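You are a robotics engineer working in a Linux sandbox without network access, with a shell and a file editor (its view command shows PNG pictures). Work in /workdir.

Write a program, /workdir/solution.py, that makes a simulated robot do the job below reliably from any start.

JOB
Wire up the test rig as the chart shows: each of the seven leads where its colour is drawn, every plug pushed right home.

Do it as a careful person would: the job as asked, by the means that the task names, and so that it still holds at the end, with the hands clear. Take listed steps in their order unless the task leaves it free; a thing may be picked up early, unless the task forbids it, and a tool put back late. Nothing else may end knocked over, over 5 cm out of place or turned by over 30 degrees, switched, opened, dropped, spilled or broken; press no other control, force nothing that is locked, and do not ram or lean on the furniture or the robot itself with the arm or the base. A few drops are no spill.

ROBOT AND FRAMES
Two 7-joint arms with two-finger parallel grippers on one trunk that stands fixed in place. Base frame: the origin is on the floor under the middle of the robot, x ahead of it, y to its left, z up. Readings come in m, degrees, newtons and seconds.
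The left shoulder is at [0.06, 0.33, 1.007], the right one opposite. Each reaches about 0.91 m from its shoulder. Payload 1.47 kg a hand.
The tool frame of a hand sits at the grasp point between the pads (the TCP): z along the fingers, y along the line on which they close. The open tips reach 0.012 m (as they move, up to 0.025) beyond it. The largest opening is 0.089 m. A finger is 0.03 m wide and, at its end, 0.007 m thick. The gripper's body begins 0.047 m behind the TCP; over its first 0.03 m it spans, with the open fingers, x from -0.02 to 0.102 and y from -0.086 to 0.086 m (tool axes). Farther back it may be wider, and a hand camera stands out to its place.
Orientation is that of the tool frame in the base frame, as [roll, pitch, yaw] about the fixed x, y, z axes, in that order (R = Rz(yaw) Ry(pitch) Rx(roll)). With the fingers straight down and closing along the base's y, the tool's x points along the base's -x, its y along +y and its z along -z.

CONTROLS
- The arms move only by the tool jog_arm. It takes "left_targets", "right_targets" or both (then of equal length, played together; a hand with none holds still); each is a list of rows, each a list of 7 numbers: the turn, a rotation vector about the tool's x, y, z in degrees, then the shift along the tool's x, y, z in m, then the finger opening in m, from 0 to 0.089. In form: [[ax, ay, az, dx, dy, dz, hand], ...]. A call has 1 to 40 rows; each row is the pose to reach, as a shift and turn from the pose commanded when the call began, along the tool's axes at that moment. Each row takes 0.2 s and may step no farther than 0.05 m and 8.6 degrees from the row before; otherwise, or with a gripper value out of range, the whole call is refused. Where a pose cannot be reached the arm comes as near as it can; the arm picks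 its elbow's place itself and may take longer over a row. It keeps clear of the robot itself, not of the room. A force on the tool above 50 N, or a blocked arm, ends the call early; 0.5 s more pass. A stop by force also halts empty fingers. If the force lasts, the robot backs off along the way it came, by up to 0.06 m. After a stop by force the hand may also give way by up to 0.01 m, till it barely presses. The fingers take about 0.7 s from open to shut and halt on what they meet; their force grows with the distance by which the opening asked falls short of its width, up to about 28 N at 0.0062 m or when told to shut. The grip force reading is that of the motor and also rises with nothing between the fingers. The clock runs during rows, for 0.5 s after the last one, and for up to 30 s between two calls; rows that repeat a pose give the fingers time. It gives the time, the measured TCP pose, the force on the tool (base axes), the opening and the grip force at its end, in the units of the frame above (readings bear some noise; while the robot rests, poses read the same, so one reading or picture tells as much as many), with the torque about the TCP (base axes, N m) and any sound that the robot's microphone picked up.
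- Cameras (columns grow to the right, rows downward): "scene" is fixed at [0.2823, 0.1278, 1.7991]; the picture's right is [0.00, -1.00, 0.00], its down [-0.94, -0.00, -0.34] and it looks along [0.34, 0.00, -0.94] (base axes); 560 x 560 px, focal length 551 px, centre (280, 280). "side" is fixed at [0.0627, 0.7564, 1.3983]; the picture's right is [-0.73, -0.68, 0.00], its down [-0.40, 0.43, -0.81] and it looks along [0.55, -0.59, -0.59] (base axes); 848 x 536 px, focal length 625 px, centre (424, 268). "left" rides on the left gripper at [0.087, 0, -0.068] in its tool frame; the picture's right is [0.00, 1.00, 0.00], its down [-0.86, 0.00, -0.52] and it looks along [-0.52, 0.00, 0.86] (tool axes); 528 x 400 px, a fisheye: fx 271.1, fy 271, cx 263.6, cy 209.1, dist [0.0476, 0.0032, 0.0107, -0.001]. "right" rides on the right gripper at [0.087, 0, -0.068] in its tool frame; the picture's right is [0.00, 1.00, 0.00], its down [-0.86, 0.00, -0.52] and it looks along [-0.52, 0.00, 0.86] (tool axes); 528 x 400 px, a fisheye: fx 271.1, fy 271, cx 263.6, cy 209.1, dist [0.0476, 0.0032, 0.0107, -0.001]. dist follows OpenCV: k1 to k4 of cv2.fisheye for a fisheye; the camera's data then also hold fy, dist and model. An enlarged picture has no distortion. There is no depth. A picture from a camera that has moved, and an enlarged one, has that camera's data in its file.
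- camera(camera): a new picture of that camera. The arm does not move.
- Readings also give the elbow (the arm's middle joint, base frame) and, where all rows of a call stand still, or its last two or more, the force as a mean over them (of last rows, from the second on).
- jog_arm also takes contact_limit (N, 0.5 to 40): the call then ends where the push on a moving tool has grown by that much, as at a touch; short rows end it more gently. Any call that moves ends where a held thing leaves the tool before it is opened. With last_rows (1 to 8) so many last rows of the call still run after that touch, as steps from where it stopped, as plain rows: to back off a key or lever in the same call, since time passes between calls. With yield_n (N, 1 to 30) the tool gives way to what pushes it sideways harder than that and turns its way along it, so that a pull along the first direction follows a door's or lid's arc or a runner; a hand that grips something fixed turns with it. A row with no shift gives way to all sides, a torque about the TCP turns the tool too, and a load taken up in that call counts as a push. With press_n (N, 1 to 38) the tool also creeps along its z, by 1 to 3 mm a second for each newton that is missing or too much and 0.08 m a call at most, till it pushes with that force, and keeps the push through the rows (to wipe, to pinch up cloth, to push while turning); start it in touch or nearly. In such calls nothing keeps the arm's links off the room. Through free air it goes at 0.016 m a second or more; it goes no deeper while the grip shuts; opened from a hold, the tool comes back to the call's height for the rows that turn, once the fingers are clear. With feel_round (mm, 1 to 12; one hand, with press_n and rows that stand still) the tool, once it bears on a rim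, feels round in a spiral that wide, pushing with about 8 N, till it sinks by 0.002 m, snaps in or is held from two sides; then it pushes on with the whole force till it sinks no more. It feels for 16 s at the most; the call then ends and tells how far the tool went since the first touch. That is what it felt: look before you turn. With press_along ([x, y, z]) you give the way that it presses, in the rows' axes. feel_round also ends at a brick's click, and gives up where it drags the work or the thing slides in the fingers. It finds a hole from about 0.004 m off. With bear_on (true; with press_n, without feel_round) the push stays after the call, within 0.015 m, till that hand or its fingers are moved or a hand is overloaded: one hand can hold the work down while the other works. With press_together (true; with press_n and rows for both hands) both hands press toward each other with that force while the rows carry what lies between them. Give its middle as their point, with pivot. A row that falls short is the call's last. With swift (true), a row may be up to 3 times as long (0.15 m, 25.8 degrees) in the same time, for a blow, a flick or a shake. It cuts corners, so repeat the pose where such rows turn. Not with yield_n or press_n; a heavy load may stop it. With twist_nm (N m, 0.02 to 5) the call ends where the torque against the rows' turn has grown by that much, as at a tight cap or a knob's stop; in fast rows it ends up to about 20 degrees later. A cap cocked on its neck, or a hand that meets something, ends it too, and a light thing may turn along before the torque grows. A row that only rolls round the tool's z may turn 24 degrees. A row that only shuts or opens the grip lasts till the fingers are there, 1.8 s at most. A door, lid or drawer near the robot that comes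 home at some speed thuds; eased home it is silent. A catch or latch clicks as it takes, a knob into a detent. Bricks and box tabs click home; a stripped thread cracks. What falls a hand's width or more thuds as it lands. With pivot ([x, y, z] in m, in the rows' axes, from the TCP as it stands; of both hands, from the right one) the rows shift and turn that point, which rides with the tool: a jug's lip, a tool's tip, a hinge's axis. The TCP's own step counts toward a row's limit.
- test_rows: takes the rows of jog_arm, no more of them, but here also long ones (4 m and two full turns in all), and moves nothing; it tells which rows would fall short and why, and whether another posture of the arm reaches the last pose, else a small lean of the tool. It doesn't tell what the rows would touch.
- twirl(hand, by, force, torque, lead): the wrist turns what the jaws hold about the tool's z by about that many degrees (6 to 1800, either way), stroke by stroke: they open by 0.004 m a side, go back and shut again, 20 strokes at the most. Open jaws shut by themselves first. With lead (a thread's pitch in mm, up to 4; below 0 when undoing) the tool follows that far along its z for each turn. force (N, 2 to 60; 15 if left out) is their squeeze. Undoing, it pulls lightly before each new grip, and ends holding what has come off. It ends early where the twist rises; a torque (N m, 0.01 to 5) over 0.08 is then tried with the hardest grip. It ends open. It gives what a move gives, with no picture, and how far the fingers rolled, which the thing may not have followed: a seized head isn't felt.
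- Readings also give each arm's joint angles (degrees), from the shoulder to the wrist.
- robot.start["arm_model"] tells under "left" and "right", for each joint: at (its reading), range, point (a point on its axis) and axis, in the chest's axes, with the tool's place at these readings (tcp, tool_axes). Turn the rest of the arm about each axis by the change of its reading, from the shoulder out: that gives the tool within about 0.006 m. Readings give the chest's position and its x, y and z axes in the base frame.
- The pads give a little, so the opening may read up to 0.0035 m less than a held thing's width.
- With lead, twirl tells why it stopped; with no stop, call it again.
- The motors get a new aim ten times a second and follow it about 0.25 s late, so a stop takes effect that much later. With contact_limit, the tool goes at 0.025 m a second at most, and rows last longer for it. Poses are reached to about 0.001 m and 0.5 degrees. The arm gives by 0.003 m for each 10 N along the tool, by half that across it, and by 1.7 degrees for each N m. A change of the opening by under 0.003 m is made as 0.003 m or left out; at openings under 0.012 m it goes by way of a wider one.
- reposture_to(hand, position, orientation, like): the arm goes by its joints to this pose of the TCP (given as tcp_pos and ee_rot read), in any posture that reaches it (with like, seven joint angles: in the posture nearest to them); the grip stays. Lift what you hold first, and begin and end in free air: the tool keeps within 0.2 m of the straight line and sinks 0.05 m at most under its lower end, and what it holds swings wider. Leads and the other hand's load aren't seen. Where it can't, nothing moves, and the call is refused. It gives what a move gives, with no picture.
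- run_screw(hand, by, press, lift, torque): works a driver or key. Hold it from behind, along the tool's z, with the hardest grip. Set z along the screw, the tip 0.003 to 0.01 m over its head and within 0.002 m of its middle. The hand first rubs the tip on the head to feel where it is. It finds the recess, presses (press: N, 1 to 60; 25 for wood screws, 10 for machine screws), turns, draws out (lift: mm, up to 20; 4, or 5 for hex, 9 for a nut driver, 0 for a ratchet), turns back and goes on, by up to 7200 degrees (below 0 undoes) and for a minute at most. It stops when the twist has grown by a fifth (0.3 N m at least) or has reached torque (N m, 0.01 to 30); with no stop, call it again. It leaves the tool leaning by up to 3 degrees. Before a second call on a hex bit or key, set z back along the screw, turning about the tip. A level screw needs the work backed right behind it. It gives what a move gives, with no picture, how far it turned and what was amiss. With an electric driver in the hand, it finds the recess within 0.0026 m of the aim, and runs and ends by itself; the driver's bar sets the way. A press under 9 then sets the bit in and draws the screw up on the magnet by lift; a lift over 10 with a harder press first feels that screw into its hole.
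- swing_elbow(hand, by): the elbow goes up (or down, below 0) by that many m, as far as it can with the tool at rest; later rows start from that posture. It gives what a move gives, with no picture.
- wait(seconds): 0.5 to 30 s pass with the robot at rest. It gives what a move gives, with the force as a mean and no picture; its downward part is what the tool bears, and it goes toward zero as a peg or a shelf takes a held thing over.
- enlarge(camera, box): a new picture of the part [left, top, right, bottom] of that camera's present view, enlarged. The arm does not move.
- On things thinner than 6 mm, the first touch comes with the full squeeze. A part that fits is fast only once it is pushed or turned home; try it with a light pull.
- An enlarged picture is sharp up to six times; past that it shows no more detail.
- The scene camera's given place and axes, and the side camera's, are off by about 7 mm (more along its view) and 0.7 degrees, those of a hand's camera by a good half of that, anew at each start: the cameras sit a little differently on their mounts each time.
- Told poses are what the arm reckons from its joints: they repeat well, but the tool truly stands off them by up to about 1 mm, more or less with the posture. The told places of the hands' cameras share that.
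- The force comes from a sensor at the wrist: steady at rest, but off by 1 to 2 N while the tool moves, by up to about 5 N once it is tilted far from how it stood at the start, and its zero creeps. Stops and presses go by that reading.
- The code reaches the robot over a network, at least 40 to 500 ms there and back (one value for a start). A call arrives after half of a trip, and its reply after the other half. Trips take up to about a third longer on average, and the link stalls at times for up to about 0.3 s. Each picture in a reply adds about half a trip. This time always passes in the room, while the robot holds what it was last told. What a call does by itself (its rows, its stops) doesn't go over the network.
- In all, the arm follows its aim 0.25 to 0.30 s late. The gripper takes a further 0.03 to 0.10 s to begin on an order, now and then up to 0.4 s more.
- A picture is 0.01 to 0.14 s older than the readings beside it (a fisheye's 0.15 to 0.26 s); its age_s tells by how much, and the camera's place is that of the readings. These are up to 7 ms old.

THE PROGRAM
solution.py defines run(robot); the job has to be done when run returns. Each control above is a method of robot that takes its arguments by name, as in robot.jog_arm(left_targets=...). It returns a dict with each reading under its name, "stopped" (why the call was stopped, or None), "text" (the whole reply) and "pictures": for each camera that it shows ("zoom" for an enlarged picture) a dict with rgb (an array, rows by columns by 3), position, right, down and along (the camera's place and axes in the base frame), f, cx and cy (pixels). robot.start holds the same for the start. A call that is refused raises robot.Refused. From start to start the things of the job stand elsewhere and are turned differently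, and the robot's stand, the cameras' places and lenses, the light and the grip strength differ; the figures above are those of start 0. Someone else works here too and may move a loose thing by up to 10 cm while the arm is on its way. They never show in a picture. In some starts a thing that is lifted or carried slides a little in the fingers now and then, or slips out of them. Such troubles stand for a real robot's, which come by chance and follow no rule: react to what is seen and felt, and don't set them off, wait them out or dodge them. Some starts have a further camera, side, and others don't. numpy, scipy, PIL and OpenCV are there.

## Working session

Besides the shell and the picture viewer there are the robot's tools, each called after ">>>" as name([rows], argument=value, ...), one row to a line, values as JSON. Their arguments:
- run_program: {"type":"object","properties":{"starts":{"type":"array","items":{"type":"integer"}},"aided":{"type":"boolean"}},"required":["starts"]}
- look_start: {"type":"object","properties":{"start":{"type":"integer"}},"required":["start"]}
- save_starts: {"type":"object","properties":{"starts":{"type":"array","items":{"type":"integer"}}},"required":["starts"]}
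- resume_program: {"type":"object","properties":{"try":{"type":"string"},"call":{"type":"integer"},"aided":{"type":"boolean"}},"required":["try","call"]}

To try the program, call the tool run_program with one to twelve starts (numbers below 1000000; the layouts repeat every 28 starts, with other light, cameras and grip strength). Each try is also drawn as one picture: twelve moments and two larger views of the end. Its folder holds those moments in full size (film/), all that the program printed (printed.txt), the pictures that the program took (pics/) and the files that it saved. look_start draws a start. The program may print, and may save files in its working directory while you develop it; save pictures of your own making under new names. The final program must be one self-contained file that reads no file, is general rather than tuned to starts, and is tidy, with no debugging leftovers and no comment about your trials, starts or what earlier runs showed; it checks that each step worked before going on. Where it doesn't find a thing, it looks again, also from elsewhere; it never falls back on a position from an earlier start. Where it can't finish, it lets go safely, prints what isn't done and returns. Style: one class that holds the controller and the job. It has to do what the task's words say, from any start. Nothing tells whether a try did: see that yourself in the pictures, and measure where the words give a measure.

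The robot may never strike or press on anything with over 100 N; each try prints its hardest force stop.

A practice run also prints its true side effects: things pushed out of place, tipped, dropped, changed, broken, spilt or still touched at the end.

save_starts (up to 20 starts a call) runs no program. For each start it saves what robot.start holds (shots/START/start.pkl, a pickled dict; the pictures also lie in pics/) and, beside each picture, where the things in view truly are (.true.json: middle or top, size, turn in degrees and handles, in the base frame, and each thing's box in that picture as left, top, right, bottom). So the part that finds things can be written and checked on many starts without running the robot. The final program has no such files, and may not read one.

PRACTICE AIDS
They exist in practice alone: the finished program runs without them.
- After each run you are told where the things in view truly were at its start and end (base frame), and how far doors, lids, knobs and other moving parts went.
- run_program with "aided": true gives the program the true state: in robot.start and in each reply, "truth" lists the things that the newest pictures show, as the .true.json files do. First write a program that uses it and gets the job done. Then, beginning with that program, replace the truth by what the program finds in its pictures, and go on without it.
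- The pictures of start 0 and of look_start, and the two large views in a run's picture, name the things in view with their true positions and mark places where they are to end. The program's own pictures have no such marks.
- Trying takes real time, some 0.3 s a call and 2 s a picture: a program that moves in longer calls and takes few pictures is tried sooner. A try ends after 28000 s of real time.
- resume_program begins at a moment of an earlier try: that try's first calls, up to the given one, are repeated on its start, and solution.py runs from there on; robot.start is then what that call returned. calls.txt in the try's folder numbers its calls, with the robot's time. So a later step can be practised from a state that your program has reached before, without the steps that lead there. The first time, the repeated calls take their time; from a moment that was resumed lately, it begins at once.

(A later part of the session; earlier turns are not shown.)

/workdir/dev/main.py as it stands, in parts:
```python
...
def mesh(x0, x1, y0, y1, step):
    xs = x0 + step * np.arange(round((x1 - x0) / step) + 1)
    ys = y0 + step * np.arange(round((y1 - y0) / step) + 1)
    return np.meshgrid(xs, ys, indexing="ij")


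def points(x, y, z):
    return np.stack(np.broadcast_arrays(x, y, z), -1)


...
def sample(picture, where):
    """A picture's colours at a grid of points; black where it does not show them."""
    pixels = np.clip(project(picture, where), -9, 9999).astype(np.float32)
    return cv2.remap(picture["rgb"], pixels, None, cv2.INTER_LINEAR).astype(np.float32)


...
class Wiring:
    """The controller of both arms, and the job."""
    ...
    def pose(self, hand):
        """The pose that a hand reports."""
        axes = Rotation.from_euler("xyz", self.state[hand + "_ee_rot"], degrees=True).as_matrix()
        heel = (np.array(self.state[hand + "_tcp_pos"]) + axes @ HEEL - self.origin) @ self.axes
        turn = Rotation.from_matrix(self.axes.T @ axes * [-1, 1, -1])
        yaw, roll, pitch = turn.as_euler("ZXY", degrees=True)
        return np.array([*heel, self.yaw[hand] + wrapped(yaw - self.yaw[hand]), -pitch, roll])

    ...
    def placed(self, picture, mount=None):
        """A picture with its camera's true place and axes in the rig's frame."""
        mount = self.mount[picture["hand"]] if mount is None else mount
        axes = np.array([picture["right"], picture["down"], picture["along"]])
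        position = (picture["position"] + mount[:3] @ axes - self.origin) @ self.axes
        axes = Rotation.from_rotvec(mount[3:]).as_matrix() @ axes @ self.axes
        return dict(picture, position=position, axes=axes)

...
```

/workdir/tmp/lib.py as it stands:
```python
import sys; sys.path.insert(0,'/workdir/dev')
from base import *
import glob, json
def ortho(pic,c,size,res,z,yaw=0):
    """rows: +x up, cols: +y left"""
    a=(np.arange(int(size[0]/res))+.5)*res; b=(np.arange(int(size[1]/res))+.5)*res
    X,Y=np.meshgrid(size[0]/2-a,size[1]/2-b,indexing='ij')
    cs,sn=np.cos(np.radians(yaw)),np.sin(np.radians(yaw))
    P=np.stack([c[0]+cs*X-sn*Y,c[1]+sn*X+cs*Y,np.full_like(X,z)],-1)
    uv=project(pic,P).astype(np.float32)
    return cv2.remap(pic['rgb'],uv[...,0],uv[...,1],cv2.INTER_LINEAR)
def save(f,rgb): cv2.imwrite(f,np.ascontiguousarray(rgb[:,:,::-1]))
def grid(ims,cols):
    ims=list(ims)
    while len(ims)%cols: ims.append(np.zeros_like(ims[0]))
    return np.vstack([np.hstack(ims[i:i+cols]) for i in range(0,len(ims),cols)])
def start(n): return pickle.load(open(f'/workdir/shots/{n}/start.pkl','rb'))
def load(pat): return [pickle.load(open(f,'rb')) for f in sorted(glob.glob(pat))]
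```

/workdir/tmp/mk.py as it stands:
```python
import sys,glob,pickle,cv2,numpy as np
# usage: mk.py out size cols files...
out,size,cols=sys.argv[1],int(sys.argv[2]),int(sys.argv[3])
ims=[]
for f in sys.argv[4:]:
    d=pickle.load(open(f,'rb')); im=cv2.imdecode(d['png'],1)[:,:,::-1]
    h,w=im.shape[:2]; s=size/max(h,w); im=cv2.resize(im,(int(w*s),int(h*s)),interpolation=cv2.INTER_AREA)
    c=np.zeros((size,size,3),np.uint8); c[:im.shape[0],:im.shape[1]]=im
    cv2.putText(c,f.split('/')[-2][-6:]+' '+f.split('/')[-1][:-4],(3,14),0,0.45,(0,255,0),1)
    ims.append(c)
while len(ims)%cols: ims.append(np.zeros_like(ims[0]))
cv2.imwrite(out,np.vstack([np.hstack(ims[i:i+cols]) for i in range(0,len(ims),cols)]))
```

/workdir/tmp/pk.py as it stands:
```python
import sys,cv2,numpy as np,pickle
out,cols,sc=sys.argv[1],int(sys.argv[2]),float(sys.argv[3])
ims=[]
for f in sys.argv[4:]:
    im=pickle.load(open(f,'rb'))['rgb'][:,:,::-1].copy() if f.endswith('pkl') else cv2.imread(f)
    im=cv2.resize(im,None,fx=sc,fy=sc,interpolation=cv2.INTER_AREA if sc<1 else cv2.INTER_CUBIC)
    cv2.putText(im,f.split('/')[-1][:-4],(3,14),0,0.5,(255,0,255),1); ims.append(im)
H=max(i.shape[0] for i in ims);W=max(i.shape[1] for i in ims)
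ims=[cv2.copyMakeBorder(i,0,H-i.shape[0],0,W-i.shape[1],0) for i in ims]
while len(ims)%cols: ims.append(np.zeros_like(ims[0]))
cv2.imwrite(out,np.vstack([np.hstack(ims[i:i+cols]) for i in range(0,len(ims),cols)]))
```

```bash
cd /workdir; cat > tmp/lg.sh <<'E'
#!/bin/bash
# lg.sh file [from to]
sed -e 's/ q=\[[^]]*\]//' -e 's/stopped in row [0-9]* ([a-z]* hand): //' -e 's/; the commanded pose.*//' -e 's/; the comm.*//' -e 's/the [a-z]* tool went since the first touch/went/' -e 's/the force on the tool changed by as much as was asked.*/TOUCH/' -e 's/it sank and bears again, or is held from two sides/SANK/' "$1" | sed -n "${2:-1},${3:-\$}p" | cut -c1-${W:-200}
E
chmod +x tmp/lg.sh; tmp/lg.sh runs/013_start2/log.txt
```

```text
-- 20 then 26
  29 t=105.3 press<<lambda> l [104.4 10.8 92.8 | 0.6 35.5 0.1] F=[1.4, -0.4, -0.1] gap=12.0 went: [-0.0013, -0.0005, -0.0127] heard: snap SANK
      T [0.01, -0.05, -0.02]
  30 t=107.6 out<tr l [104.5 11.1 114.2 | 0.6 35.5 0.2] F=[-0.4, -0.4, -0.7] gap=12.0 heard: pop
  31 t=108.9 out<tr l [105.8 10.9 116.4 | 0.1 32.8 0.2] F=[-0.6, -0.2, -1.0] gap=12.0
-- 26
  32 t=113.4 press<<lambda> l [105.4 10.7 92.3 | 0.4 36.1 0.3] F=[-1.3, 0.2, 2.0] gap=12.0 went: [-0.0012, -0.0001, -0.0126] heard: snap SANK
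      T [0.03, -0.11, -0.01]
  33 t=115.8 out<tr l [105.5 11.2 114.1 | 0.5 36.0 0.4] F=[-0.4, -0.3, -0.8] gap=12.0 heard: pop
  34 t=117.1 out<tr l [107.1 11.1 115.8 | -0.0 33.0 0.1] F=[-0.5, -0.3, -0.5] gap=12.0
-- 20 pivot
  35 t=128.4 press<<lambda> l [103.6 10.2 97.0 | 0.6 34.7 1.2] F=[1.0, -0.2, 0.7] gap=12.0 went: [-0.0039, -0.0008, -0.0066] SANK
      T [0.02, -0.02, -0.02]
  36 t=130.7 out<tr l [103.4 10.3 118.2 | 0.6 34.8 1.1] F=[-0.8, -0.2, -0.9] gap=12.0
  37 t=132.1 out<tr l [106.3 10.6 116.5 | 0.1 33.3 0.0] F=[-0.3, -0.2, -0.8] gap=12.0
-- 20 then plain 22 bear
  38 t=137.7 press<<lambda> l [103.2 10.4 97.9 | 0.3 34.8 0.5] F=[0.6, -0.6, -0.1] gap=12.0 went: [-0.0035, -0.0004, -0.0103] SANK
      T [0.03, -0.03, -0.02]
  39 t=140.7 press<<lambda> l [105.0 10.6 91.4 | 0.5 36.3 0.7] F=[-6.4, 3.2, 21.5] gap=12.0 heard: snap
      T [0.16, -0.27, 0.08]
  40 t=143.0 out<tr l [105.0 11.0 91.8 | 0.2 34.8 0.5] F=[7.3, -1.9, -8.4] gap=12.0
  41 t=144.8 out<tr l [105.0 10.7 121.3 | 0.1 33.0 -0.1] F=[-0.2, -0.4, -1.0] gap=12.0 heard: pop
-- 20 then yield
  42 t=149.4 press<<lambda> l [104.8 10.9 91.8 | 0.5 35.3 0.4] F=[-0.5, 0.3, 0.6] gap=12.0 went: [-0.0011, -0.0004, -0.0114] heard: snap SANK
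      T [0.04, -0.02, 0.0]
  43 t=151.8 out<tr l [105.0 11.0 113.5 | 0.5 35.3 0.5] F=[-0.5, -0.5, -0.8] gap=12.0 heard: pop
  44 t=153.2 out<tr l [106.1 10.7 116.0 | 0.1 32.9 -0.2] F=[-0.4, -0.5, -1.1] gap=12.0
-- 14
  45 t=157.2 press<<lambda> l [105.5 11.1 96.0 | 0.1 34.3 0.2] F=[0.1, -0.7, -0.3] gap=12.0 went: [-0.0012, -0.0002, -0.007] SANK
      T [0.06, -0.11, -0.01]
  46 t=159.5 out<tr l [105.6 11.0 117.7 | 0.2 34.2 0.1] F=[-0.4, -0.4, -1.0] gap=12.0
  47 t=160.8 out<tr l [106.0 11.4 115.9 | 0.2 33.0 0.1] F=[-0.5, -0.6, -0.6] gap=12.0
  pic 1 held
END real 164
```

```bash
cd /workdir; W=170 tmp/lg.sh runs/012_start2/log.txt 90 330 | grep -v "^  pic\|aim l\|put_back\|fingers<" | head -120; cat runs/012_start2/printed.txt
```

```text
  detect [([-35.0, 118.0, 0.0], 20, 'banana', 0.97), ([-57.0, 133.0, 0.0], 10, 'banana', 0.94), ([187.0, 72.0, 0.0], 180, 'banana', 0.77), ([73.0, -10.0, 12.0], 90, 'bana
  detect [([-35.5, 118.5, 0.0], 20, 'banana', 1.12), ([-57.5, 132.5, 0.0], 14, 'banana', 1.07), ([-12.5, 128.5, 0.0], 206, 'banana', 0.59), ([-33.0, 138.0, 0.0], 191, 'ba
  plan [-0.0233  0.1229  0.     20.     -8.      0.    ] [-0.1055  0.0963  0.     60.     -8.      0.    ] [ -0.1085   0.0911   0.      60.     -57.       0.    ] 60
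  99 t=196.8 take l [-24.2 122.7 21.7 | 19.9 -8.0 0.1] F=[0.0, 0.1, 0.2] gap=21.6
  100 t=198.7 touch_down<pinch l [-22.3 122.8 9.8 | 20.0 -8.0 0.2] F=[0.0, 0.2, 0.8] gap=21.6 TOUCH
== black jig - call 102 real 334
  detect [([-35.0, 118.0, 0.0], 20, 'banana', 1.0), ([-57.0, 132.0, 0.0], 10, 'banana', 0.94), ([187.0, 71.0, 0.0], 180, 'banana', 0.67), ([73.0, -10.0, 12.0], 90, 'banan
  detect [([-35.5, 118.5, 0.0], 20, 'banana', 1.13), ([-57.5, 133.0, 0.0], 14, 'banana', 1.08), ([-12.5, 128.5, 0.0], 206, 'banana', 0.59), ([-33.0, 138.5, 0.0], 191, 'ba
  plan [-0.0233  0.1229  0.     20.     -8.      0.    ] [-0.1055  0.0963  0.     60.     -8.      0.    ] [ -0.1085   0.0911   0.      60.     -57.       0.    ] 60
  110 t=213.8 take l [-23.0 122.9 21.5 | 19.9 -8.0 0.1] F=[0.3, -0.2, 0.2] gap=22.5
  111 t=215.7 touch_down<pinch l [-22.9 123.2 9.9 | 19.9 -8.0 0.1] F=[0.2, 0.0, 0.4] gap=22.5 TOUCH
  detect [([-35.0, 118.0, 0.0], 20, 'banana', 1.01), ([-57.0, 132.0, 0.0], 10, 'banana', 0.99), ([187.0, 71.0, 0.0], 180, 'banana', 0.65), ([73.0, -10.0, 12.0], 90, 'bana
  detect [([-35.5, 118.5, 0.0], 20, 'banana', 1.13), ([-57.0, 133.0, 0.0], 14, 'banana', 1.08), ([-12.5, 128.5, 0.0], 206, 'banana', 0.59), ([-32.5, 138.5, 0.0], 191, 'ba
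  plan [-0.0233  0.1229  0.     20.     -8.      0.    ] [-0.1055  0.0963  0.     60.     -8.      0.    ] [ -0.1085   0.0911   0.      60.     -57.       0.    ] 60
  121 t=230.7 take l [-23.8 122.8 22.6 | 19.9 -8.0 -0.1] F=[0.1, -0.2, 0.2] gap=21.6
  122 t=232.6 touch_down<pinch l [-23.5 123.3 10.3 | 19.9 -8.0 0.0] F=[0.2, 0.0, 0.7] gap=21.6 TOUCH
  detect [([-35.0, 118.0, 0.0], 20, 'banana', 1.02), ([-57.0, 133.0, 0.0], 10, 'banana', 1.02), ([187.0, 71.0, 0.0], 180, 'banana', 0.7), ([-50.0, 72.0, 0.0], 0, 'banana'
  detect [([-35.5, 118.5, 0.0], 20, 'banana', 1.13), ([-58.0, 133.5, 0.0], 14, 'banana', 1.09), ([-12.5, 128.5, 0.0], 206, 'banana', 0.58), ([-33.5, 139.0, 0.0], 191, 'ba
  plan [-0.0233  0.1229  0.     20.     -8.      0.    ] [-0.1055  0.0963  0.     60.     -8.      0.    ] [ -0.1085   0.0911   0.      60.     -57.       0.    ] 60
  132 t=247.7 take l [-23.2 122.4 22.0 | 20.1 -7.8 0.1] F=[0.1, -0.4, -0.1] gap=22.5
  133 t=249.6 touch_down<pinch l [-22.8 123.7 10.0 | 20.1 -7.8 0.1] F=[-0.3, -0.4, 1.0] gap=22.1 TOUCH
== red supply + call 135 real 388
  detect [([-81.0, 156.0, 0.0], 0, 'banana', 1.15), ([-71.0, 187.0, 0.0], 0, 'banana', 1.07), ([-56.0, 158.0, 0.0], 190, 'banana', 0.58), ([-46.0, 184.0, 0.0], 170, 'bana
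  detect [([-80.5, 157.0, 0.0], 0, 'banana', 1.21), ([-71.0, 188.5, 0.0], -3, 'banana', 1.17), ([-55.0, 158.5, 0.0], 186, 'banana', 0.6), ([-46.0, 186.0, 0.0], 171, 'bana
  plan [-0.0675  0.157   0.      0.     -8.      0.    ] [-0.0935  0.0963  0.     60.     -8.      0.    ] [ -0.0965   0.0911   0.      60.     -57.       0.    ] 60
  143 t=264.5 take l [-67.3 157.0 22.2 | -0.1 -7.9 0.0] F=[0.0, 0.0, 0.1] gap=21.6
  144 t=266.5 touch_down<pinch l [-67.4 157.0 5.3 | -0.1 -7.9 0.0] F=[-0.2, -0.1, 0.2] gap=21.6
  145 t=268.4 touch_down<pinch l [-67.3 157.1 1.1 | -0.1 -7.9 0.0] F=[-0.3, 0.3, 0.5] gap=21.6 TOUCH
  146 t=269.7 pinch<take l [-67.4 157.3 2.3 | 0.4 -7.9 -0.0] F=[0.0, 0.1, 0.0] gap=21.6
  148 t=275.0 grip_plug<connect l [-94.0 95.7 9.9 | 59.8 -8.3 0.3] F=[0.5, -0.4, 0.1] gap=12.0
  149 t=276.4 touch_down<grip_plug l [-92.9 96.6 5.1 | 60.2 -7.7 -0.2] F=[0.1, -0.5, 0.8] gap=12.0
  150 t=278.2 touch_down<grip_plug l [-92.9 96.7 2.7 | 60.0 -7.8 -0.2] F=[-0.2, -0.8, 0.9] gap=12.0 TOUCH
  151 t=279.5 grip_plug<connect l [-94.2 96.3 3.8 | 60.1 -8.3 0.3] F=[-0.1, -0.5, 0.6] gap=12.0
  153 t=283.4 grip_plug<connect l [-96.3 91.0 1.3 | 59.6 -56.8 -0.3] F=[2.9, -2.2, -0.2] gap=16.8
  154 t=284.7 touch_down<pinch l [-96.6 90.8 5.3 | 60.1 -57.3 0.2] F=[3.0, -2.7, -0.3] gap=16.8
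  155 t=287.0 touch_down<pinch l [-96.5 91.3 -0.5 | 60.1 -56.8 0.2] F=[3.2, -2.5, 0.3] gap=17.2 TOUCH
  156 t=288.3 pinch<grip_plug l [-96.4 91.1 0.8 | 60.1 -56.8 0.2] F=[2.9, -2.4, -0.4] gap=16.8
  159 t=296.4 push_in<connect l [105.2 46.1 129.8 | -0.2 32.9 -0.2] F=[-0.5, -0.4, -0.8] gap=12.0
  161 t=298.5 push_in<connect l [106.2 46.0 114.2 | -0.2 32.9 -0.2] F=[-0.4, -0.2, -0.6] gap=12.0
  162 t=304.3 push_in<connect l [104.3 45.8 102.5 | 0.0 34.8 -0.4] F=[-0.8, -0.8, 1.1] gap=12.0 went: [-0.0022, -0.0002, -0.01] SANK
  detect [([-79.0, 188.0, 0.0], 340, 'banana', 1.1), ([-74.0, 132.0, 0.0], 50, 'banana', 0.97), ([105.0, 107.0, 0.0], 150, 'banana', 0.82), ([-20.0, 162.0, 0.0], 340, 'ba
  detect [([-78.5, 188.5, 0.0], 343, 'banana', 1.21), ([-23.5, 165.5, 0.0], 511, 'banana', 0.78), ([-54.0, 182.5, 0.0], 529, 'banana', 0.61)]
  plan [ -0.0622   0.1835   0.0042 -17.       8.       0.    ] [-0.076   0.217   0.0042 45.      8.      0.    ] [ -0.0831   0.2099   0.      45.     -57.       0.    ] 4
  174 t=328.1 take l [-62.5 183.7 26.6 | -17.1 7.8 0.0] F=[-0.2, -0.1, -0.2] gap=21.6
  175 t=330.0 touch_down<pinch l [-61.9 183.3 9.7 | -17.1 8.3 -0.2] F=[-0.1, -0.3, -0.3] gap=21.6
  176 t=332.0 touch_down<pinch l [-62.0 184.1 3.9 | -17.1 7.7 0.0] F=[-0.3, -0.2, 0.1] gap=21.6 TOUCH
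  177 t=333.4 pinch<take l [-62.6 182.8 4.9 | -17.1 8.2 -0.1] F=[-0.4, -0.2, 0.1] gap=21.6
  179 t=338.6 grip_plug<connect l [-76.6 217.3 14.2 | 45.0 8.1 0.2] F=[-0.4, 0.3, 0.0] gap=12.0
  180 t=340.1 touch_down<grip_plug l [-75.4 216.5 9.0 | 45.0 8.1 0.1] F=[-0.5, 0.0, -0.3] gap=12.0
  181 t=342.1 touch_down<grip_plug l [-75.6 216.5 5.2 | 44.9 8.1 0.2] F=[-0.5, 0.1, 0.2] gap=12.0 TOUCH
  182 t=343.5 grip_plug<connect l [-75.9 217.5 6.1 | 44.9 7.8 -0.5] F=[-0.6, 0.0, -0.1] gap=12.0
  184 t=348.4 grip_plug<connect l [-83.2 209.4 1.9 | 45.4 -57.0 0.0] F=[3.0, -1.9, -0.5] gap=16.8
  185 t=349.7 touch_down<pinch l [-83.1 210.6 5.0 | 44.9 -57.0 0.0] F=[3.1, -1.8, -0.4] gap=16.8
  186 t=352.0 touch_down<pinch l [-83.0 210.4 -0.2 | 44.9 -57.0 0.1] F=[2.8, -1.8, 0.3] gap=17.2 TOUCH
  187 t=353.3 pinch<grip_plug l [-83.1 210.4 1.0 | 44.9 -57.0 0.0] F=[2.9, -1.7, -0.6] gap=16.8
  190 t=361.2 push_in<connect l [105.4 45.5 129.1 | -0.2 33.1 -0.1] F=[-0.6, -0.5, -0.6] gap=12.4
  192 t=363.4 push_in<connect l [107.0 46.8 116.3 | 0.4 33.1 0.2] F=[-1.3, -0.2, 2.5] gap=12.4
  193 t=370.6 push_in<connect l [105.2 43.8 106.3 | 0.5 33.8 0.5] F=[0.6, -0.1, 0.2] gap=12.0 went: [-0.0019, -0.0028, -0.01] SANK
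  detect [([-67.0, 133.0, 0.0], 50, 'banana', 1.08), ([-87.0, 172.0, 0.0], 10, 'banana', 1.05), ([-27.0, 158.0, 0.0], 310, 'banana', 0.78), ([-11.0, 136.0, 0.0], 120, 'ba
  detect [([-66.5, 135.0, 0.0], 53, 'banana', 1.2), ([-52.5, 156.0, 0.0], 239, 'banana', 0.6), ([-87.0, 176.0, 0.0], 209, 'banana', 0.54)]
  plan [-0.0587  0.1454  0.     53.     -8.      0.    ] [-0.0935  0.1113  0.     60.     -8.      0.    ] [ -0.0965   0.1061   0.      60.     -57.       0.    ] 60
  205 t=394.0 take l [-58.4 144.8 21.8 | 53.0 -8.1 -0.1] F=[0.0, -0.3, 0.1] gap=22.5
  206 t=395.9 touch_down<pinch l [-57.9 144.8 9.8 | 53.0 -8.2 -0.1] F=[-0.2, 0.0, 1.1] gap=22.5 TOUCH
== red meter A call 208 real 617
  detect [([-67.0, 133.0, 0.0], 50, 'banana', 1.07), ([-87.0, 173.0, 0.0], 10, 'banana', 1.05), ([-19.0, 153.0, 0.0], 300, 'banana', 0.79), ([-7.0, 131.0, 0.0], 120, 'ban
  detect [([-66.5, 135.0, 0.0], 53, 'banana', 1.21), ([-52.5, 156.0, 0.0], 239, 'banana', 0.61), ([-87.0, 176.5, 0.0], 209, 'banana', 0.54)]
  plan [-0.0587  0.1454  0.     53.     -8.      0.    ] [-0.0935  0.1113  0.     60.     -8.      0.    ] [ -0.0965   0.1061   0.      60.     -57.       0.    ] 60
  216 t=411.8 take l [-58.8 145.1 22.0 | 53.0 -7.9 -0.1] F=[0.0, -0.3, 0.0] gap=22.1
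  217 t=413.7 touch_down<pinch l [-59.2 145.7 9.3 | 53.0 -7.9 -0.2] F=[-0.1, 0.3, 1.1] gap=22.1 TOUCH
  detect [([-87.0, 172.0, 0.0], 10, 'banana', 1.09), ([-66.0, 134.0, 0.0], 50, 'banana', 1.05), ([-27.0, 159.0, 0.0], 310, 'banana', 0.8), ([13.0, 111.0, 0.0], 130, 'bana
  detect [([-86.5, 174.0, 0.0], 7, 'banana', 1.19), ([-61.5, 176.0, 0.0], 184, 'banana', 0.61), ([-64.0, 134.0, 0.0], 211, 'banana', 0.55), ([-36.5, 163.0, 0.0], 211, 'ba
  plan [-0.0736  0.1756  0.      7.     -8.      0.    ] [-0.1086  0.0526  0.     75.     -8.      0.    ] [ -0.1102   0.0468   0.      75.     -57.       0.    ] 75
  227 t=429.9 take l [-73.5 175.5 22.0 | 7.1 -8.0 0.0] F=[0.3, -0.1, 0.2] gap=21.6
  228 t=431.8 touch_down<pinch l [-73.4 175.3 4.9 | 7.1 -8.0 0.0] F=[0.0, -0.1, 0.4] gap=21.6
  229 t=433.9 touch_down<pinch l [-73.2 175.9 -0.1 | 7.1 -8.0 0.0] F=[0.0, 0.0, 0.3] gap=21.6 TOUCH
  230 t=435.3 pinch<take l [-73.1 175.8 1.0 | 6.6 -8.0 0.0] F=[0.0, -0.1, 0.0] gap=21.6
  232 t=440.7 grip_plug<connect l [-108.3 52.3 9.4 | 75.1 -8.0 -0.2] F=[0.0, -0.3, 0.0] gap=12.0
  233 t=442.1 touch_down<grip_plug l [-109.5 52.9 5.7 | 75.0 -8.0 -0.2] F=[-0.1, -0.6, -0.2] gap=12.0
  234 t=444.0 touch_down<grip_plug l [-108.3 52.8 1.1 | 75.1 -7.9 0.3] F=[0.0, -0.1, 0.4] gap=12.0 TOUCH
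  235 t=445.3 grip_plug<connect l [-109.0 51.8 2.3 | 75.0 -8.0 -0.2] F=[0.0, -0.5, 0.0] gap=12.0
  237 t=449.9 grip_plug<connect l [-110.5 45.4 4.4 | 74.9 -57.5 -0.2] F=[0.2, -3.3, 5.2] gap=16.8
  238 t=451.3 touch_down<pinch l [-110.8 46.1 4.5 | 74.9 -57.1 0.1] F=[0.7, -4.9, 3.2] gap=16.8
  239 t=452.7 touch_down<pinch l [-110.9 46.9 5.1 | 75.0 -57.0 0.2] F=[1.7, -3.4, -0.1] gap=16.8 TOUCH
  240 t=454.1 pinch<grip_plug l [-110.6 47.1 5.1 | 74.8 -56.8 0.4] F=[0.0, -3.0, 0.2] gap=16.4
  243 t=462.2 push_in<connect l [106.7 -74.4 103.2 | 0.3 32.7 0.2] F=[-0.9, -0.4, -0.3] gap=12.0
  245 t=464.3 push_in<connect l [105.7 -75.2 87.3 | -0.3 33.1 -0.1] F=[-0.6, -0.5, -0.3] gap=12.0
  246 t=482.0 push_in<connect l [102.7 -77.2 78.4 | 4.0 33.7 -0.3] F=[-0.8, 0.0, 5.8] gap=12.0 went: [-0.0036, -0.0034, -0.0061]
  detect [([-97.0, 76.0, 0.0], 70, 'banana', 1.11), ([-65.0, 135.0, 0.0], 90, 'banana', 0.83), ([-90.0, 101.0, 0.0], 260, 'banana', 0.63), ([-49.0, 102.0, 0.0], 130, 'ban
  detect [([-96.5, 79.5, 0.0], 70, 'banana', 1.21), ([-69.5, 128.0, 0.0], 232, 'banana', 0.67), ([-89.0, 103.5, 0.0], 256, 'banana', 0.61)]
  plan [ -0.0921   0.0917   0.0037  70.      -8.     -12.    ] [ -0.1086   0.0526   0.0037  75.      -8.     -12.    ] None 75
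  258 t=506.2 take l [-91.6 91.4 26.0 | 70.0 -8.0 -11.7] F=[-0.3, -0.5, 0.1] gap=21.6
  259 t=508.1 touch_down<pinch l [-91.8 91.5 8.7 | 70.0 -8.0 -12.2] F=[-0.3, -0.7, 0.0] gap=21.6
  260 t=510.3 touch_down<pinch l [-92.3 92.8 4.0 | 70.0 -8.0 -12.2] F=[-0.4, -0.4, 0.7] gap=21.6 TOUCH
  261 t=511.7 pinch<take l [-91.6 91.0 4.2 | 70.0 -8.0 -12.2] F=[-0.2, -0.8, 0.4] gap=21.6
  263 t=515.4 grip_plug<connect l [-108.5 52.1 13.7 | 74.8 -8.0 -12.0] F=[-0.2, -0.5, 0.0] gap=13.2
  264 t=517.0 touch_down<grip_plug l [-108.3 52.9 8.7 | 75.3 -8.1 -12.0] F=[-0.3, -0.6, -0.1] gap=13.2
  265 t=518.9 touch_down<grip_plug l [-109.6 53.1 4.3 | 75.4 -8.1 -11.9] F=[-0.6, -0.6, 0.6] gap=13.2 TOUCH
  266 t=520.2 grip_plug<connect l [-108.3 52.5 5.6 | 74.9 -8.1 -12.0] F=[-0.2, -0.6, -0.1] gap=13.2
  269 t=524.9 grip_plug<connect l [-108.8 51.9 54.8 | 75.0 -7.9 -12.2] F=[-0.2, -0.8, -0.1] gap=23.5
  detect [([-109.0, 37.0, 0.0], 80, 'banana', 1.07), ([-37.0, 137.0, 0.0], 130, 'banana', 0.87), ([-105.0, 62.0, 0.0], 260, 'banana', 0.65), ([-61.0, 73.0, 0.0], 160, 'ba
  detect [([-109.5, 40.0, 0.0], 80, 'banana', 1.19), ([-107.0, 65.0, 0.0], 269, 'banana', 0.6)]
  plan [-0.1065  0.0567  0.0042 80.      8.      0.    ] [-0.1196  0.0564  0.0042 75.      8.      0.    ] [ -0.1222   0.0468   0.      75.     -57.       0.    ] 75
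  277 t=540.1 take l [-106.2 56.1 26.0 | 80.1 7.6 0.1] F=[-0.5, 0.3, -0.3] gap=22.5
  278 t=542.0 touch_down<pinch l [-106.7 56.9 10.1 | 80.1 8.0 -0.1] F=[-0.6, 0.4, -0.1] gap=22.5
  279 t=544.0 touch_down<pinch l [-106.7 57.1 4.5 | 80.1 8.1 -0.1] F=[-0.5, 0.6, 0.0] gap=22.5 TOUCH
  280 t=545.4 pinch<take l [-105.9 56.6 5.5 | 80.1 8.1 -0.2] F=[-0.6, 0.7, 0.0] gap=22.5
  282 t=549.1 grip_plug<connect l [-120.3 56.8 13.7 | 75.0 8.1 0.0] F=[-0.7, 0.4, -0.2] gap=12.0
  283 t=550.4 touch_down<grip_plug l [-119.7 56.3 9.5 | 75.0 8.1 0.0] F=[-0.5, 0.4, -0.2] gap=12.0
  284 t=552.3 touch_down<grip_plug l [-119.5 56.4 5.6 | 75.0 8.1 0.0] F=[-0.6, 0.5, 0.6] gap=12.0 TOUCH
  285 t=553.6 grip_plug<connect l [-119.9 56.0 6.5 | 75.0 8.1 0.0] F=[-0.8, 0.3, -0.1] gap=12.0
  287 t=558.5 grip_plug<connect l [-121.9 47.6 2.0 | 75.0 -56.7 -0.2] F=[2.5, -2.8, -0.3] gap=17.2
  288 t=559.9 touch_down<pinch l [-122.7 46.8 5.2 | 75.0 -57.0 0.4] F=[2.7, -2.6, -0.6] gap=17.2
  289 t=562.1 touch_down<pinch l [-122.1 46.2 -0.7 | 75.0 -57.2 -0.1] F=[2.5, -2.9, 0.2] gap=17.2 TOUCH
  290 t=563.4 pinch<grip_plug l [-121.9 46.1 0.4 | 75.0 -57.2 -0.1] F=[2.7, -2.9, -0.5] gap=17.2
  293 t=571.5 push_in<connect l [105.3 -75.2 103.6 | -0.0 32.8 0.1] F=[-0.5, -0.7, -0.9] gap=12.0
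  295 t=573.7 push_in<connect l [106.7 -75.4 87.0 | 0.0 33.2 -0.1] F=[-0.9, -0.3, -0.6] gap=12.0
  296 t=579.8 push_in<connect l [102.9 -75.8 69.8 | 0.5 35.3 0.6] F=[0.8, -1.1, -0.2] gap=12.0 went: [-0.0044, -0.0005, -0.0121] SANK
== yellow jig + call 301 real 939
  detect [([12.0, 264.0, 0.0], 350, 'banana', 0.99), ([4.0, 232.0, 0.0], 350, 'banana', 0.99), ([29.0, 227.0, 0.0], 170, 'banana', 0.59), ([37.0, 260.0, 0.0], 170, 'banan
  detect [([4.0, 232.0, 0.0], 347, 'banana', 1.19), ([12.5, 265.5, 0.0], 344, 'banana', 1.19), ([28.0, 224.5, 0.0], 518, 'banana', 0.62), ([37.5, 260.5, 0.0], 533, 'banan
black to supply -: the plug did not go into supply -
black to supply -: the plug did not go into supply -
black to supply -: something lies under the fingers
black to jig -: something lies under the fingers
black to jig -: something lies under the fingers
black to jig -: something lies under the fingers
red to supply +: the plug did not go into supply +
red to supply +: the plug did not go into supply +
red to supply +: something lies under the fingers
red to meter A: something lies under the fingers
red to meter A: the plug did not go into meter A
red to meter A: the plug did not go into meter A
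yellow to jig +: the yellow plug cannot be reached
    self.call("jog_arm", **{hand + "_targets": [[0, 0, 0, 0, 0, 0, gap]] * 2})
    ~~~~~~~~~^^^^^^^^^^^^^^^^^^^^^^^^^^^^^^^^^^^^^^^^^^^^^^^^^^^^^^^^^^^^^^^^^
  File "solution.py", line 847, in call
    try: r=super().call(name,**kw)
           ~~~~~~~~~~~~^^^^^^^^^^^
  File "solution.py", line 232, in call
    reply = getattr(self.robot, name)(**arguments)
           ~~~~~~~~~~~~^^
Refused: 0.0988 is not a number from 0 to 0.089
```

```bash
cd /workdir; ls runs/012_start4/*.pkl | grep -v survey | xargs -n1 basename | tr '\n' ' '; python tmp/mk.py tmp/a.png 380 4 runs/012_start2/p0{24,25,28,29,36,37,42,43}* $(ls runs/012_start4/p*held* runs/012_start4/p*hover* | sort | tail -2) runs/012_start2/p016* runs/012_start2/p032*
```

```text
p010_find_plug.pkl p011_look_closely.pkl p012_held.pkl p013_hover.pkl p014_find_plug.pkl p015_look_closely.pkl p016_look_closely.pkl p017_look_closely.pkl p018_held.pkl p019_hover.pkl p020_find_plug.pkl p021_look_closely.pkl state_0031.pkl state_0060.pkl 
```

View /workdir/tmp/a.png

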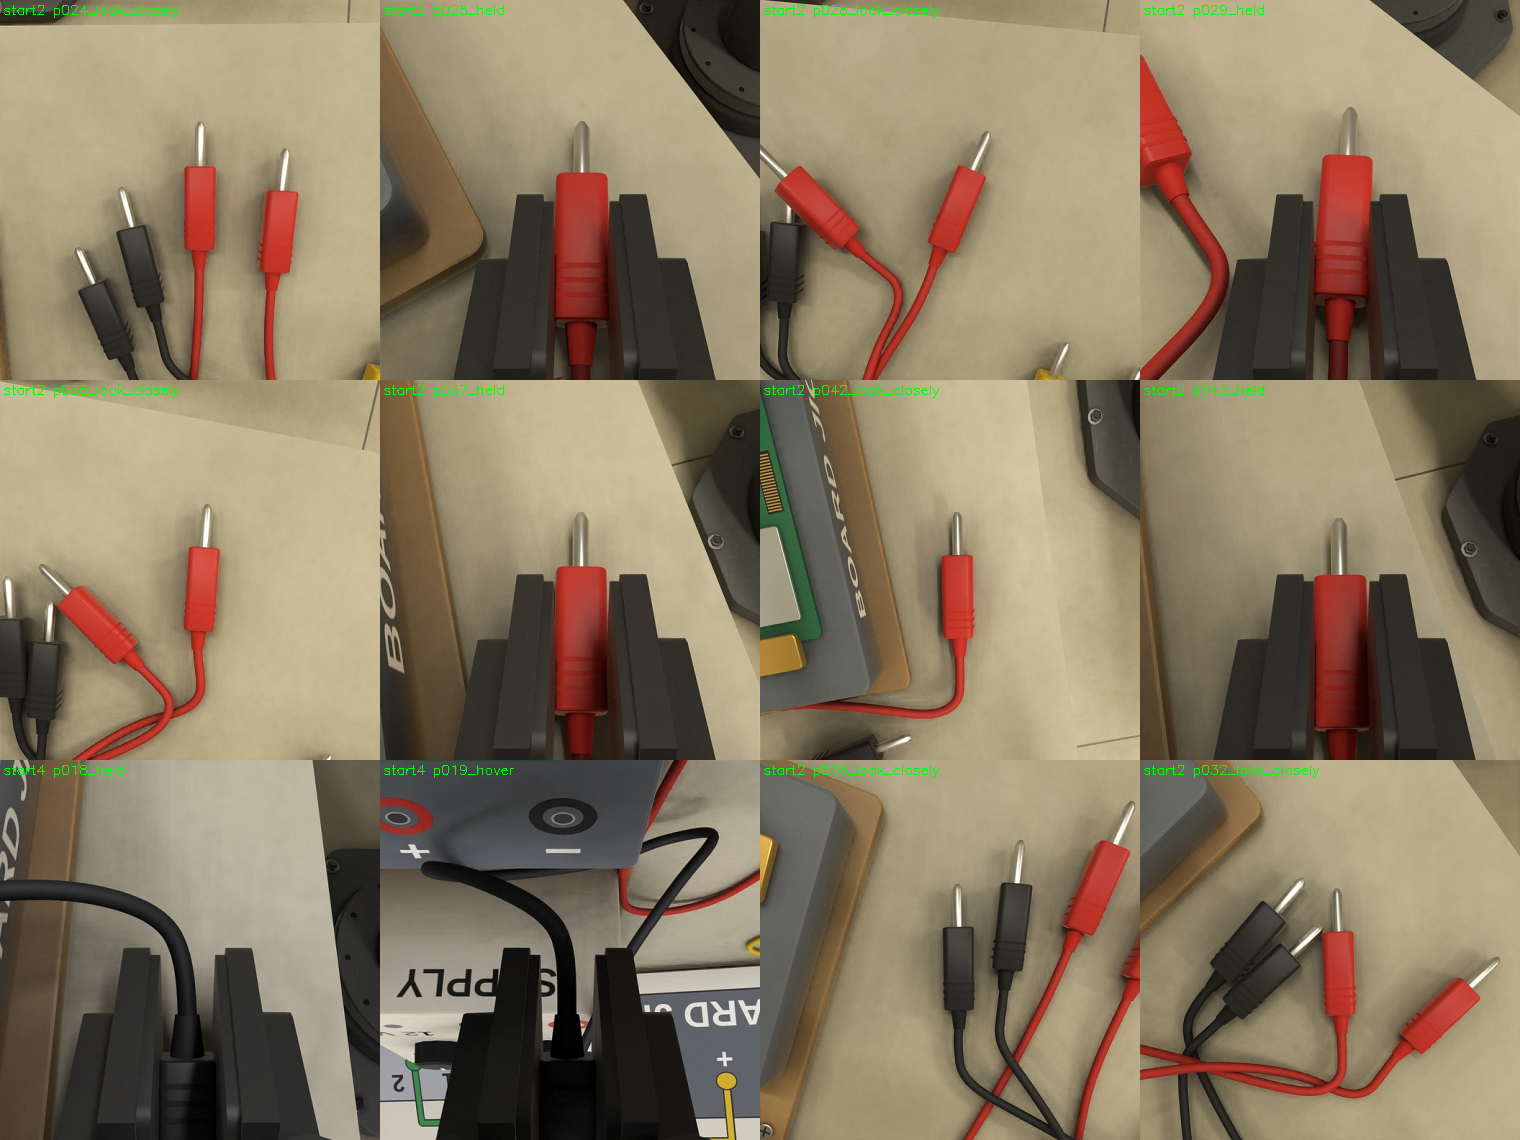

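```bash
cd /workdir; cat dev/e5.py | head -45; for r in 007 008 009; do echo == $r; grep -i "snap\|pop\|went" runs/${r}_start0/log.txt 2>/dev/null | cut -c1-220 | head; done; ls runs/008_start0 runs/009_start0 runs/011_start1 | head -60 | tr '\n' ' '
```

```text
def truth(b,name):
    return [t for t in b.last['truth'] if t['name']==name]
def tp(b,name): print('   T',[(t['centre'],t['yaw'],t['tilt']) for t in truth(b,name)])
def low(R):
    c=[R@[x,0,0.025] for x in(-0.015,0.015)]; return min(c,key=lambda v:v[2])
def pick(b,h,c,phi,lean,back,w,near=False):
    p=Rz(phi)@[1,0,0]; R=tool(phi+180,lean)
    C1=np.array(c)-p*back; C1[2]=0.75
    tcp=C1-(low(R) if lean<-10 else R@[0,0,0.025])
    if not near: b.move(h,tcp+[0,0,0.06],R,w+0.012)
    b.move(h,tcp+[0,0,0.005],R,w+0.012,step=0.02)
    b.zoom_at(h,c,60,'prepick')
    b.move(h,tcp+[0,0,-0.004],R,step=0.002,contact_limit=2.0)
    print('touch',b.pose(h)[0][2]-tcp[2])
    b.move(h,b.pose(h)[0]+[0,0,0.001],R)
    b.move(h,gap=0.0)
    b.zoom_at(h,c,60,'picked')
    p1,R1=b.pose(h)
    return R1.T@(np.array(c)-p1),R
def run(robot):
    b=B(robot); h='right'; N='white plug'
    t=truth(b,N)[0]
    b.move(h,[0.58,-0.2,0.98],tool(-16,-10),0.03)
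    ct,R=pick(b,h,t['centre'],t['yaw']-90,-20,0.003,0.017)
    b.move(h,b.pose(h)[0]+[0,0,0.03],R); tp(b,N)
    R=tool(-40,-20); G=np.array([0.49,-0.14,0.7545])
    b.move(h,G-R@ct+[0,0,0.02],R,step=0.02,ang=5); tp(b,N)
    b.move(h,G-R@ct+[0,0,-0.003],R,step=0.004,contact_limit=2); tp(b,N)
    b.move(h,gap=0.029); tp(b,N)
    b.cam('scene')
    b.move(h,b.pose(h)[0]+[0,0,0.004],R)
    t=truth(b,N)[0]
    ct,R=pick(b,h,t['centre'],t['yaw']-90,-57,0.012,0.017,near=True); tp(b,N)
    tipt=ct+R.T@Rz(t['yaw']-90)@[0.0175,0,0]
    b.move(h,b.pose(h)[0]+[0,0,0.08],R)
    S=np.array([0.5443,0.0235,0.7855]); R2=tool(0,33)
    b.move(h,S+[0,0,0.06]-R2@tipt,R2,step=0.02,ang=5)
    b.move(h,S+[0,0,0.004]-R2@tipt,R2,step=0.02); tp(b,N)
    b.zoom_at(h,S+[0,0,0.01],60,'hover'); b.zoom_at('side',S+[0,0,0.02],45,'side'); b.cam('scene')
    b.move(h,hold=2,along=[0,0,-1],press_n=20,feel_round=3); tp(b,N)
    b.zoom_at(h,S+[0,0,0.01],60,'in'); b.zoom_at('side',S+[0,0,0.02],45,'side')
== 007
== 008
== 009
runs/008_start0: calls.txt film film.png printed.txt solution.py  runs/009_start0: 001_prepick.pkl 002_picked.pkl 003_scene.pkl 004_prepick.pkl 005_picked.pkl 006_hover.pkl 007_side.pkl 008_scene.pkl 009_in.pkl 010_side.pkl calls.txt film film.png pics printed.txt solution.py  runs/011_start1: calls.txt film film.png pics printed.txt solution.py 
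```

```bash
cd /workdir; tail -8 runs/009_start0/printed.txt | cut -c1-260; python tmp/pk.py tmp/a.png 4 0.5 runs/009_start0/00{5,6,7,9}*.pkl runs/009_start0/010*.pkl; python -c "
import json,glob
for n in (0,1,5,9):
    t=json.load(open(glob.glob(f'shots/{n}/pics/*right.true.json')[0]))
    t=t if isinstance(t,list) else t.get('things',t)
    print([x for x in t if 'white plug' in str(x.get('name'))][:2])
"
```

```text
t=34.1 r p=[0.5218 0.0236 0.8879] err [0.1 0.2 0.2] 0.1 F=[0.1, -1.4, 0.7] T=[0.17, 0.08, 0.12] gap=0.0168 q=[75, 18, -36, 122, -33, 22, -109] real=13.6
t=35.7 r p=[0.5216 0.0241 0.8317] err [-0.1  0.7  0. ] 0.1 F=[0.3, -1.8, 1.1] T=[0.22, 0.13, 0.14] gap=0.0168 q=[74, 26, -35, 123, -35, 14, -104] real=5.1
   T [([0.544, 0.024, 0.807], -90.0, 1), ([0.551, -0.152, 0.754], -101.0, 90)]
t=45.4 r p=[0.5184 0.024  0.8157] err [ -3.3   0.6 -16. ] 3.3 F=[1.4, -0.3, -0.1] T=[0.23, 0.16, 0.14] gap=0.0172 q=[80, 30, -42, 124, -41, 10, -94] real=20.3
   > the right tool went since the first touch: [-0.003, -0.0004, -0.0089]
   > heard: snap
   > stopped in row 3 (right hand): it sank and bears again, or is held from two sides; the commanded pose is now the measured one
   T [([0.542, 0.024, 0.794], -90.0, 4), ([0.551, -0.153, 0.754], -100.0, 90)]
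[{'name': 'white plug', 'centre': [0.592, -0.111, 0.754], 'size': [0.017, 0.009, 0.035], 'yaw': -106.0, 'tilt': 90, 'foot_top_z': [0.75, 0.759], 'box': [265, 220, 277, 240]}, {'name': 'white plug', 'centre': [0.582, -0.139, 0.754], 'size': [0.013, 0.008, 0.03], 'yaw': -111.0, 'tilt': 90, 'foot_top_z': [0.75, 0.758], 'box': [251, 218, 261, 234]}]
[{'name': 'white plug', 'centre': [0.47, -0.055, 0.754], 'size': [0.017, 0.009, 0.035], 'yaw': -91.0, 'tilt': 90, 'foot_top_z': [0.75, 0.759], 'box': [261, 153, 271, 177]}, {'name': 'white plug', 'centre': [0.469, -0.089, 0.754], 'size': [0.013, 0.008, 0.03], 'yaw': -91.0, 'tilt': 90, 'foot_top_z': [0.75, 0.758], 'box': [243, 154, 250, 176]}]
[{'name': 'white plug', 'centre': [0.587, -0.196, 0.754], 'size': [0.017, 0.009, 0.035], 'yaw': -60.0, 'tilt': 90, 'foot_top_z': [0.75, 0.759], 'box': [265, 217, 282, 238]}, {'name': 'white plug', 'centre': [0.603, -0.226, 0.754], 'size': [0.013, 0.008, 0.03], 'yaw': -60.0, 'tilt': 90, 'foot_top_z': [0.75, 0.758], 'box': [249, 226, 264, 244]}]
[{'name': 'white plug', 'centre': [0.562, -0.177, 0.754], 'size': [0.017, 0.009, 0.035], 'yaw': -89.0, 'tilt': 90, 'foot_top_z': [0.75, 0.759], 'box': [223, 192, 236, 218]}, {'name': 'white plug', 'centre': [0.562, -0.211, 0.754], 'size': [0.013, 0.008, 0.03], 'yaw': -89.0, 'tilt': 90, 'foot_top_z': [0.75, 0.758], 'box': [202, 194, 213, 216]}]
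```

View /workdir/tmp/a.png

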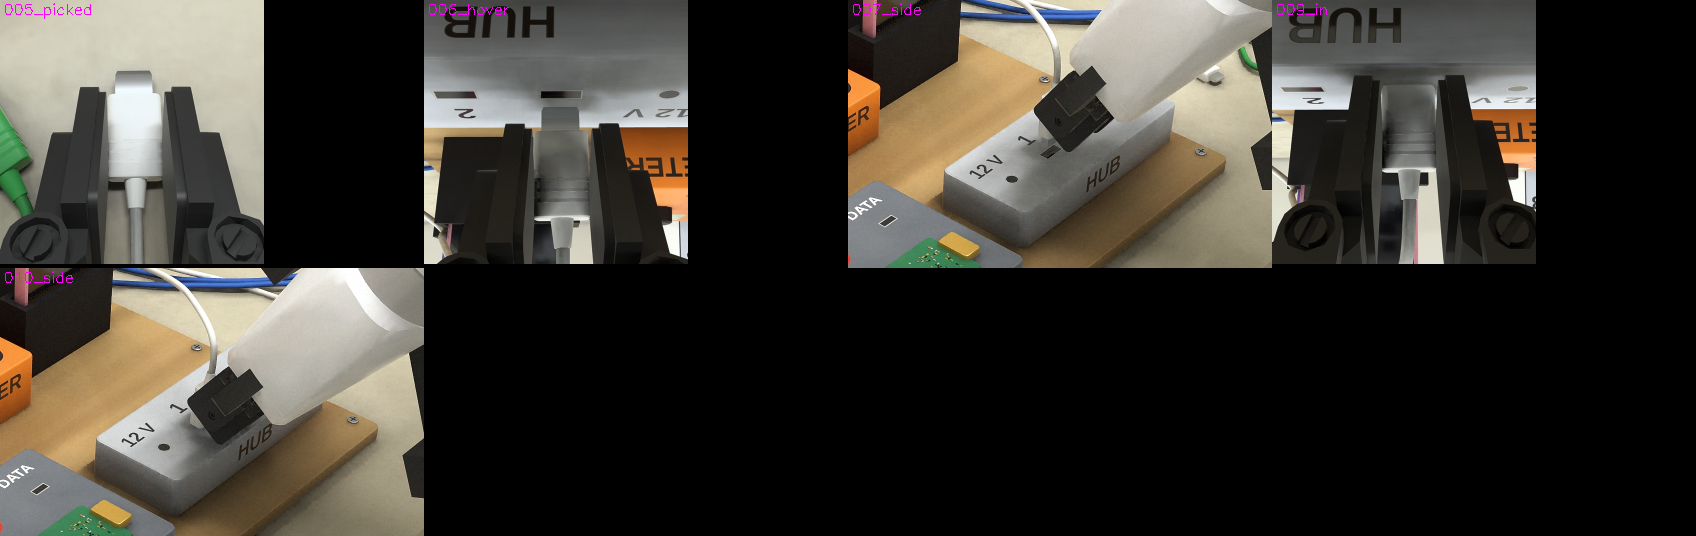

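```bash
cd /workdir; cat > tmp/pl.py <<'E'
import sys; sys.path.insert(0,'/workdir/dev'); sys.path.insert(0,'/workdir/tmp')
import pickle,glob,cv2,numpy as np
import main as W
from main import *
from lib import save,grid,start
class Fake:
    def __init__(s,n=0): s.start=start(n)
    class Refused(Exception): pass
_w=None
def loadp(f):
    global _w
    d=pickle.load(open(f,'rb')); d['rgb']=cv2.imdecode(d['png'],1)
    if _w is None: _w=Wiring(Fake())
    w=_w; w.origin,w.axes=d['origin'],d['rig_axes']; w.mount[d['hand']]=d['mount']; w.filled=d['filled']
    return w,w.placed(d)
def view(a):
    """x up, y left"""
    return np.ascontiguousarray(a[::-1,::-1])
def truths(w,d):
    out=[]
    for t in d.get('truth') or []:
        if 'plug' in t['name']:
            out.append((t['name'].split()[0],(np.array(t['centre'])-w.origin)@w.axes,t['yaw']+90,t['tilt'],t['size']))
    return out
E
cat > tmp/t4.py <<'E'
from pl import *
ims=[]
for f in ['runs/012_start4/p014_find_plug.pkl','runs/012_start4/p015_look_closely.pkl','runs/012_start4/p016_look_closely.pkl','runs/012_start4/p017_look_closely.pkl']+sorted(glob.glob('runs/012_start0/p01[2-4]*')):
    w,p=loadp(f); print(f,p['rgb'].shape,[(t[0],(t[1]*1e3).round().tolist(),t[2],t[3]) for t in truths(w,p) if t[0]=='black'],len(p['truth']))
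    if 'find' in f: x,y=mesh(-0.16,0.24,-0.03,0.37,0.001)
    else: c=p['about']; x,y=mesh(c[0]-0.07,c[0]+0.07,c[1]-0.07,c[1]+0.07,0.00035)
    im=sample(p,points(x,y,0.006)).astype(np.uint8)
    ims.append(cv2.resize(view(im),(400,400)))
save('tmp/a.png',grid(ims,4))
E
python tmp/t4.py; W=230 tmp/lg.sh runs/012_start4/log.txt 55 75 | grep detect
```

```text
runs/012_start4/p014_find_plug.pkl (400, 528, 3) [('black', [100.0, 12.0, 79.0], 0.0, 0), ('black', [-11.0, 112.0, 6.0], -35.0, 90)] 16
runs/012_start4/p015_look_closely.pkl (528, 528, 3) [('black', [100.0, 12.0, 79.0], 0.0, 0), ('black', [-11.0, 112.0, 6.0], -35.0, 90)] 16
runs/012_start4/p016_look_closely.pkl (528, 528, 3) [('black', [100.0, 12.0, 79.0], 0.0, 0), ('black', [-11.0, 112.0, 6.0], -35.0, 90)] 16
runs/012_start4/p017_look_closely.pkl (528, 528, 3) [('black', [100.0, 12.0, 79.0], 0.0, 0), ('black', [-11.0, 112.0, 6.0], -35.0, 90)] 16
runs/012_start0/p012_find_plug.pkl (400, 528, 3) [('black', [99.0, 12.0, 77.0], 0.0, 1), ('black', [-47.0, 84.0, 4.0], 45.0, 90)] 16
runs/012_start0/p013_look_closely.pkl (528, 528, 3) [('black', [99.0, 12.0, 77.0], 0.0, 1), ('black', [-47.0, 84.0, 4.0], 45.0, 90)] 16
runs/012_start0/p014_look_closely.pkl (528, 528, 3) [('black', [99.0, 12.0, 77.0], 0.0, 1), ('black', [-47.0, 84.0, 4.0], 45.0, 90)] 16
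  detect [([187.0, 75.0, 0.0], 180, 'banana', 0.83), ([12.0, 73.0, 0.0], 180, 'banana', 0.77), ([6.0, 94.0, 0.0], 340, 'banana', 0.73), ([-53.0, 72.0, 0.0], 0, 'banana', 0.71), ([162.0, 74.0, 0.0], 0, 'banana', 0.67)]
  detect [([133.0, 74.0, 0.0], 354, 'banana', 0.74), ([172.0, 72.5, 0.0], 183, 'banana', 0.59)]
  detect [([6.5, 102.5, 0.0], 159, 'banana', 0.65), ([64.5, 68.0, 12.0], 168, 'banana', 0.64), ([-15.5, 115.0, 0.0], 339, 'banana', 0.52)]
  detect [([-3.5, 108.5, 0.0], 325, 'banana', 1.13), ([16.0, 92.5, 0.0], 499, 'banana', 0.65), ([55.5, 68.0, 12.0], 526, 'banana', 0.53), ([16.0, 74.5, 0.0], 358, 'banana', 0.47)]
```

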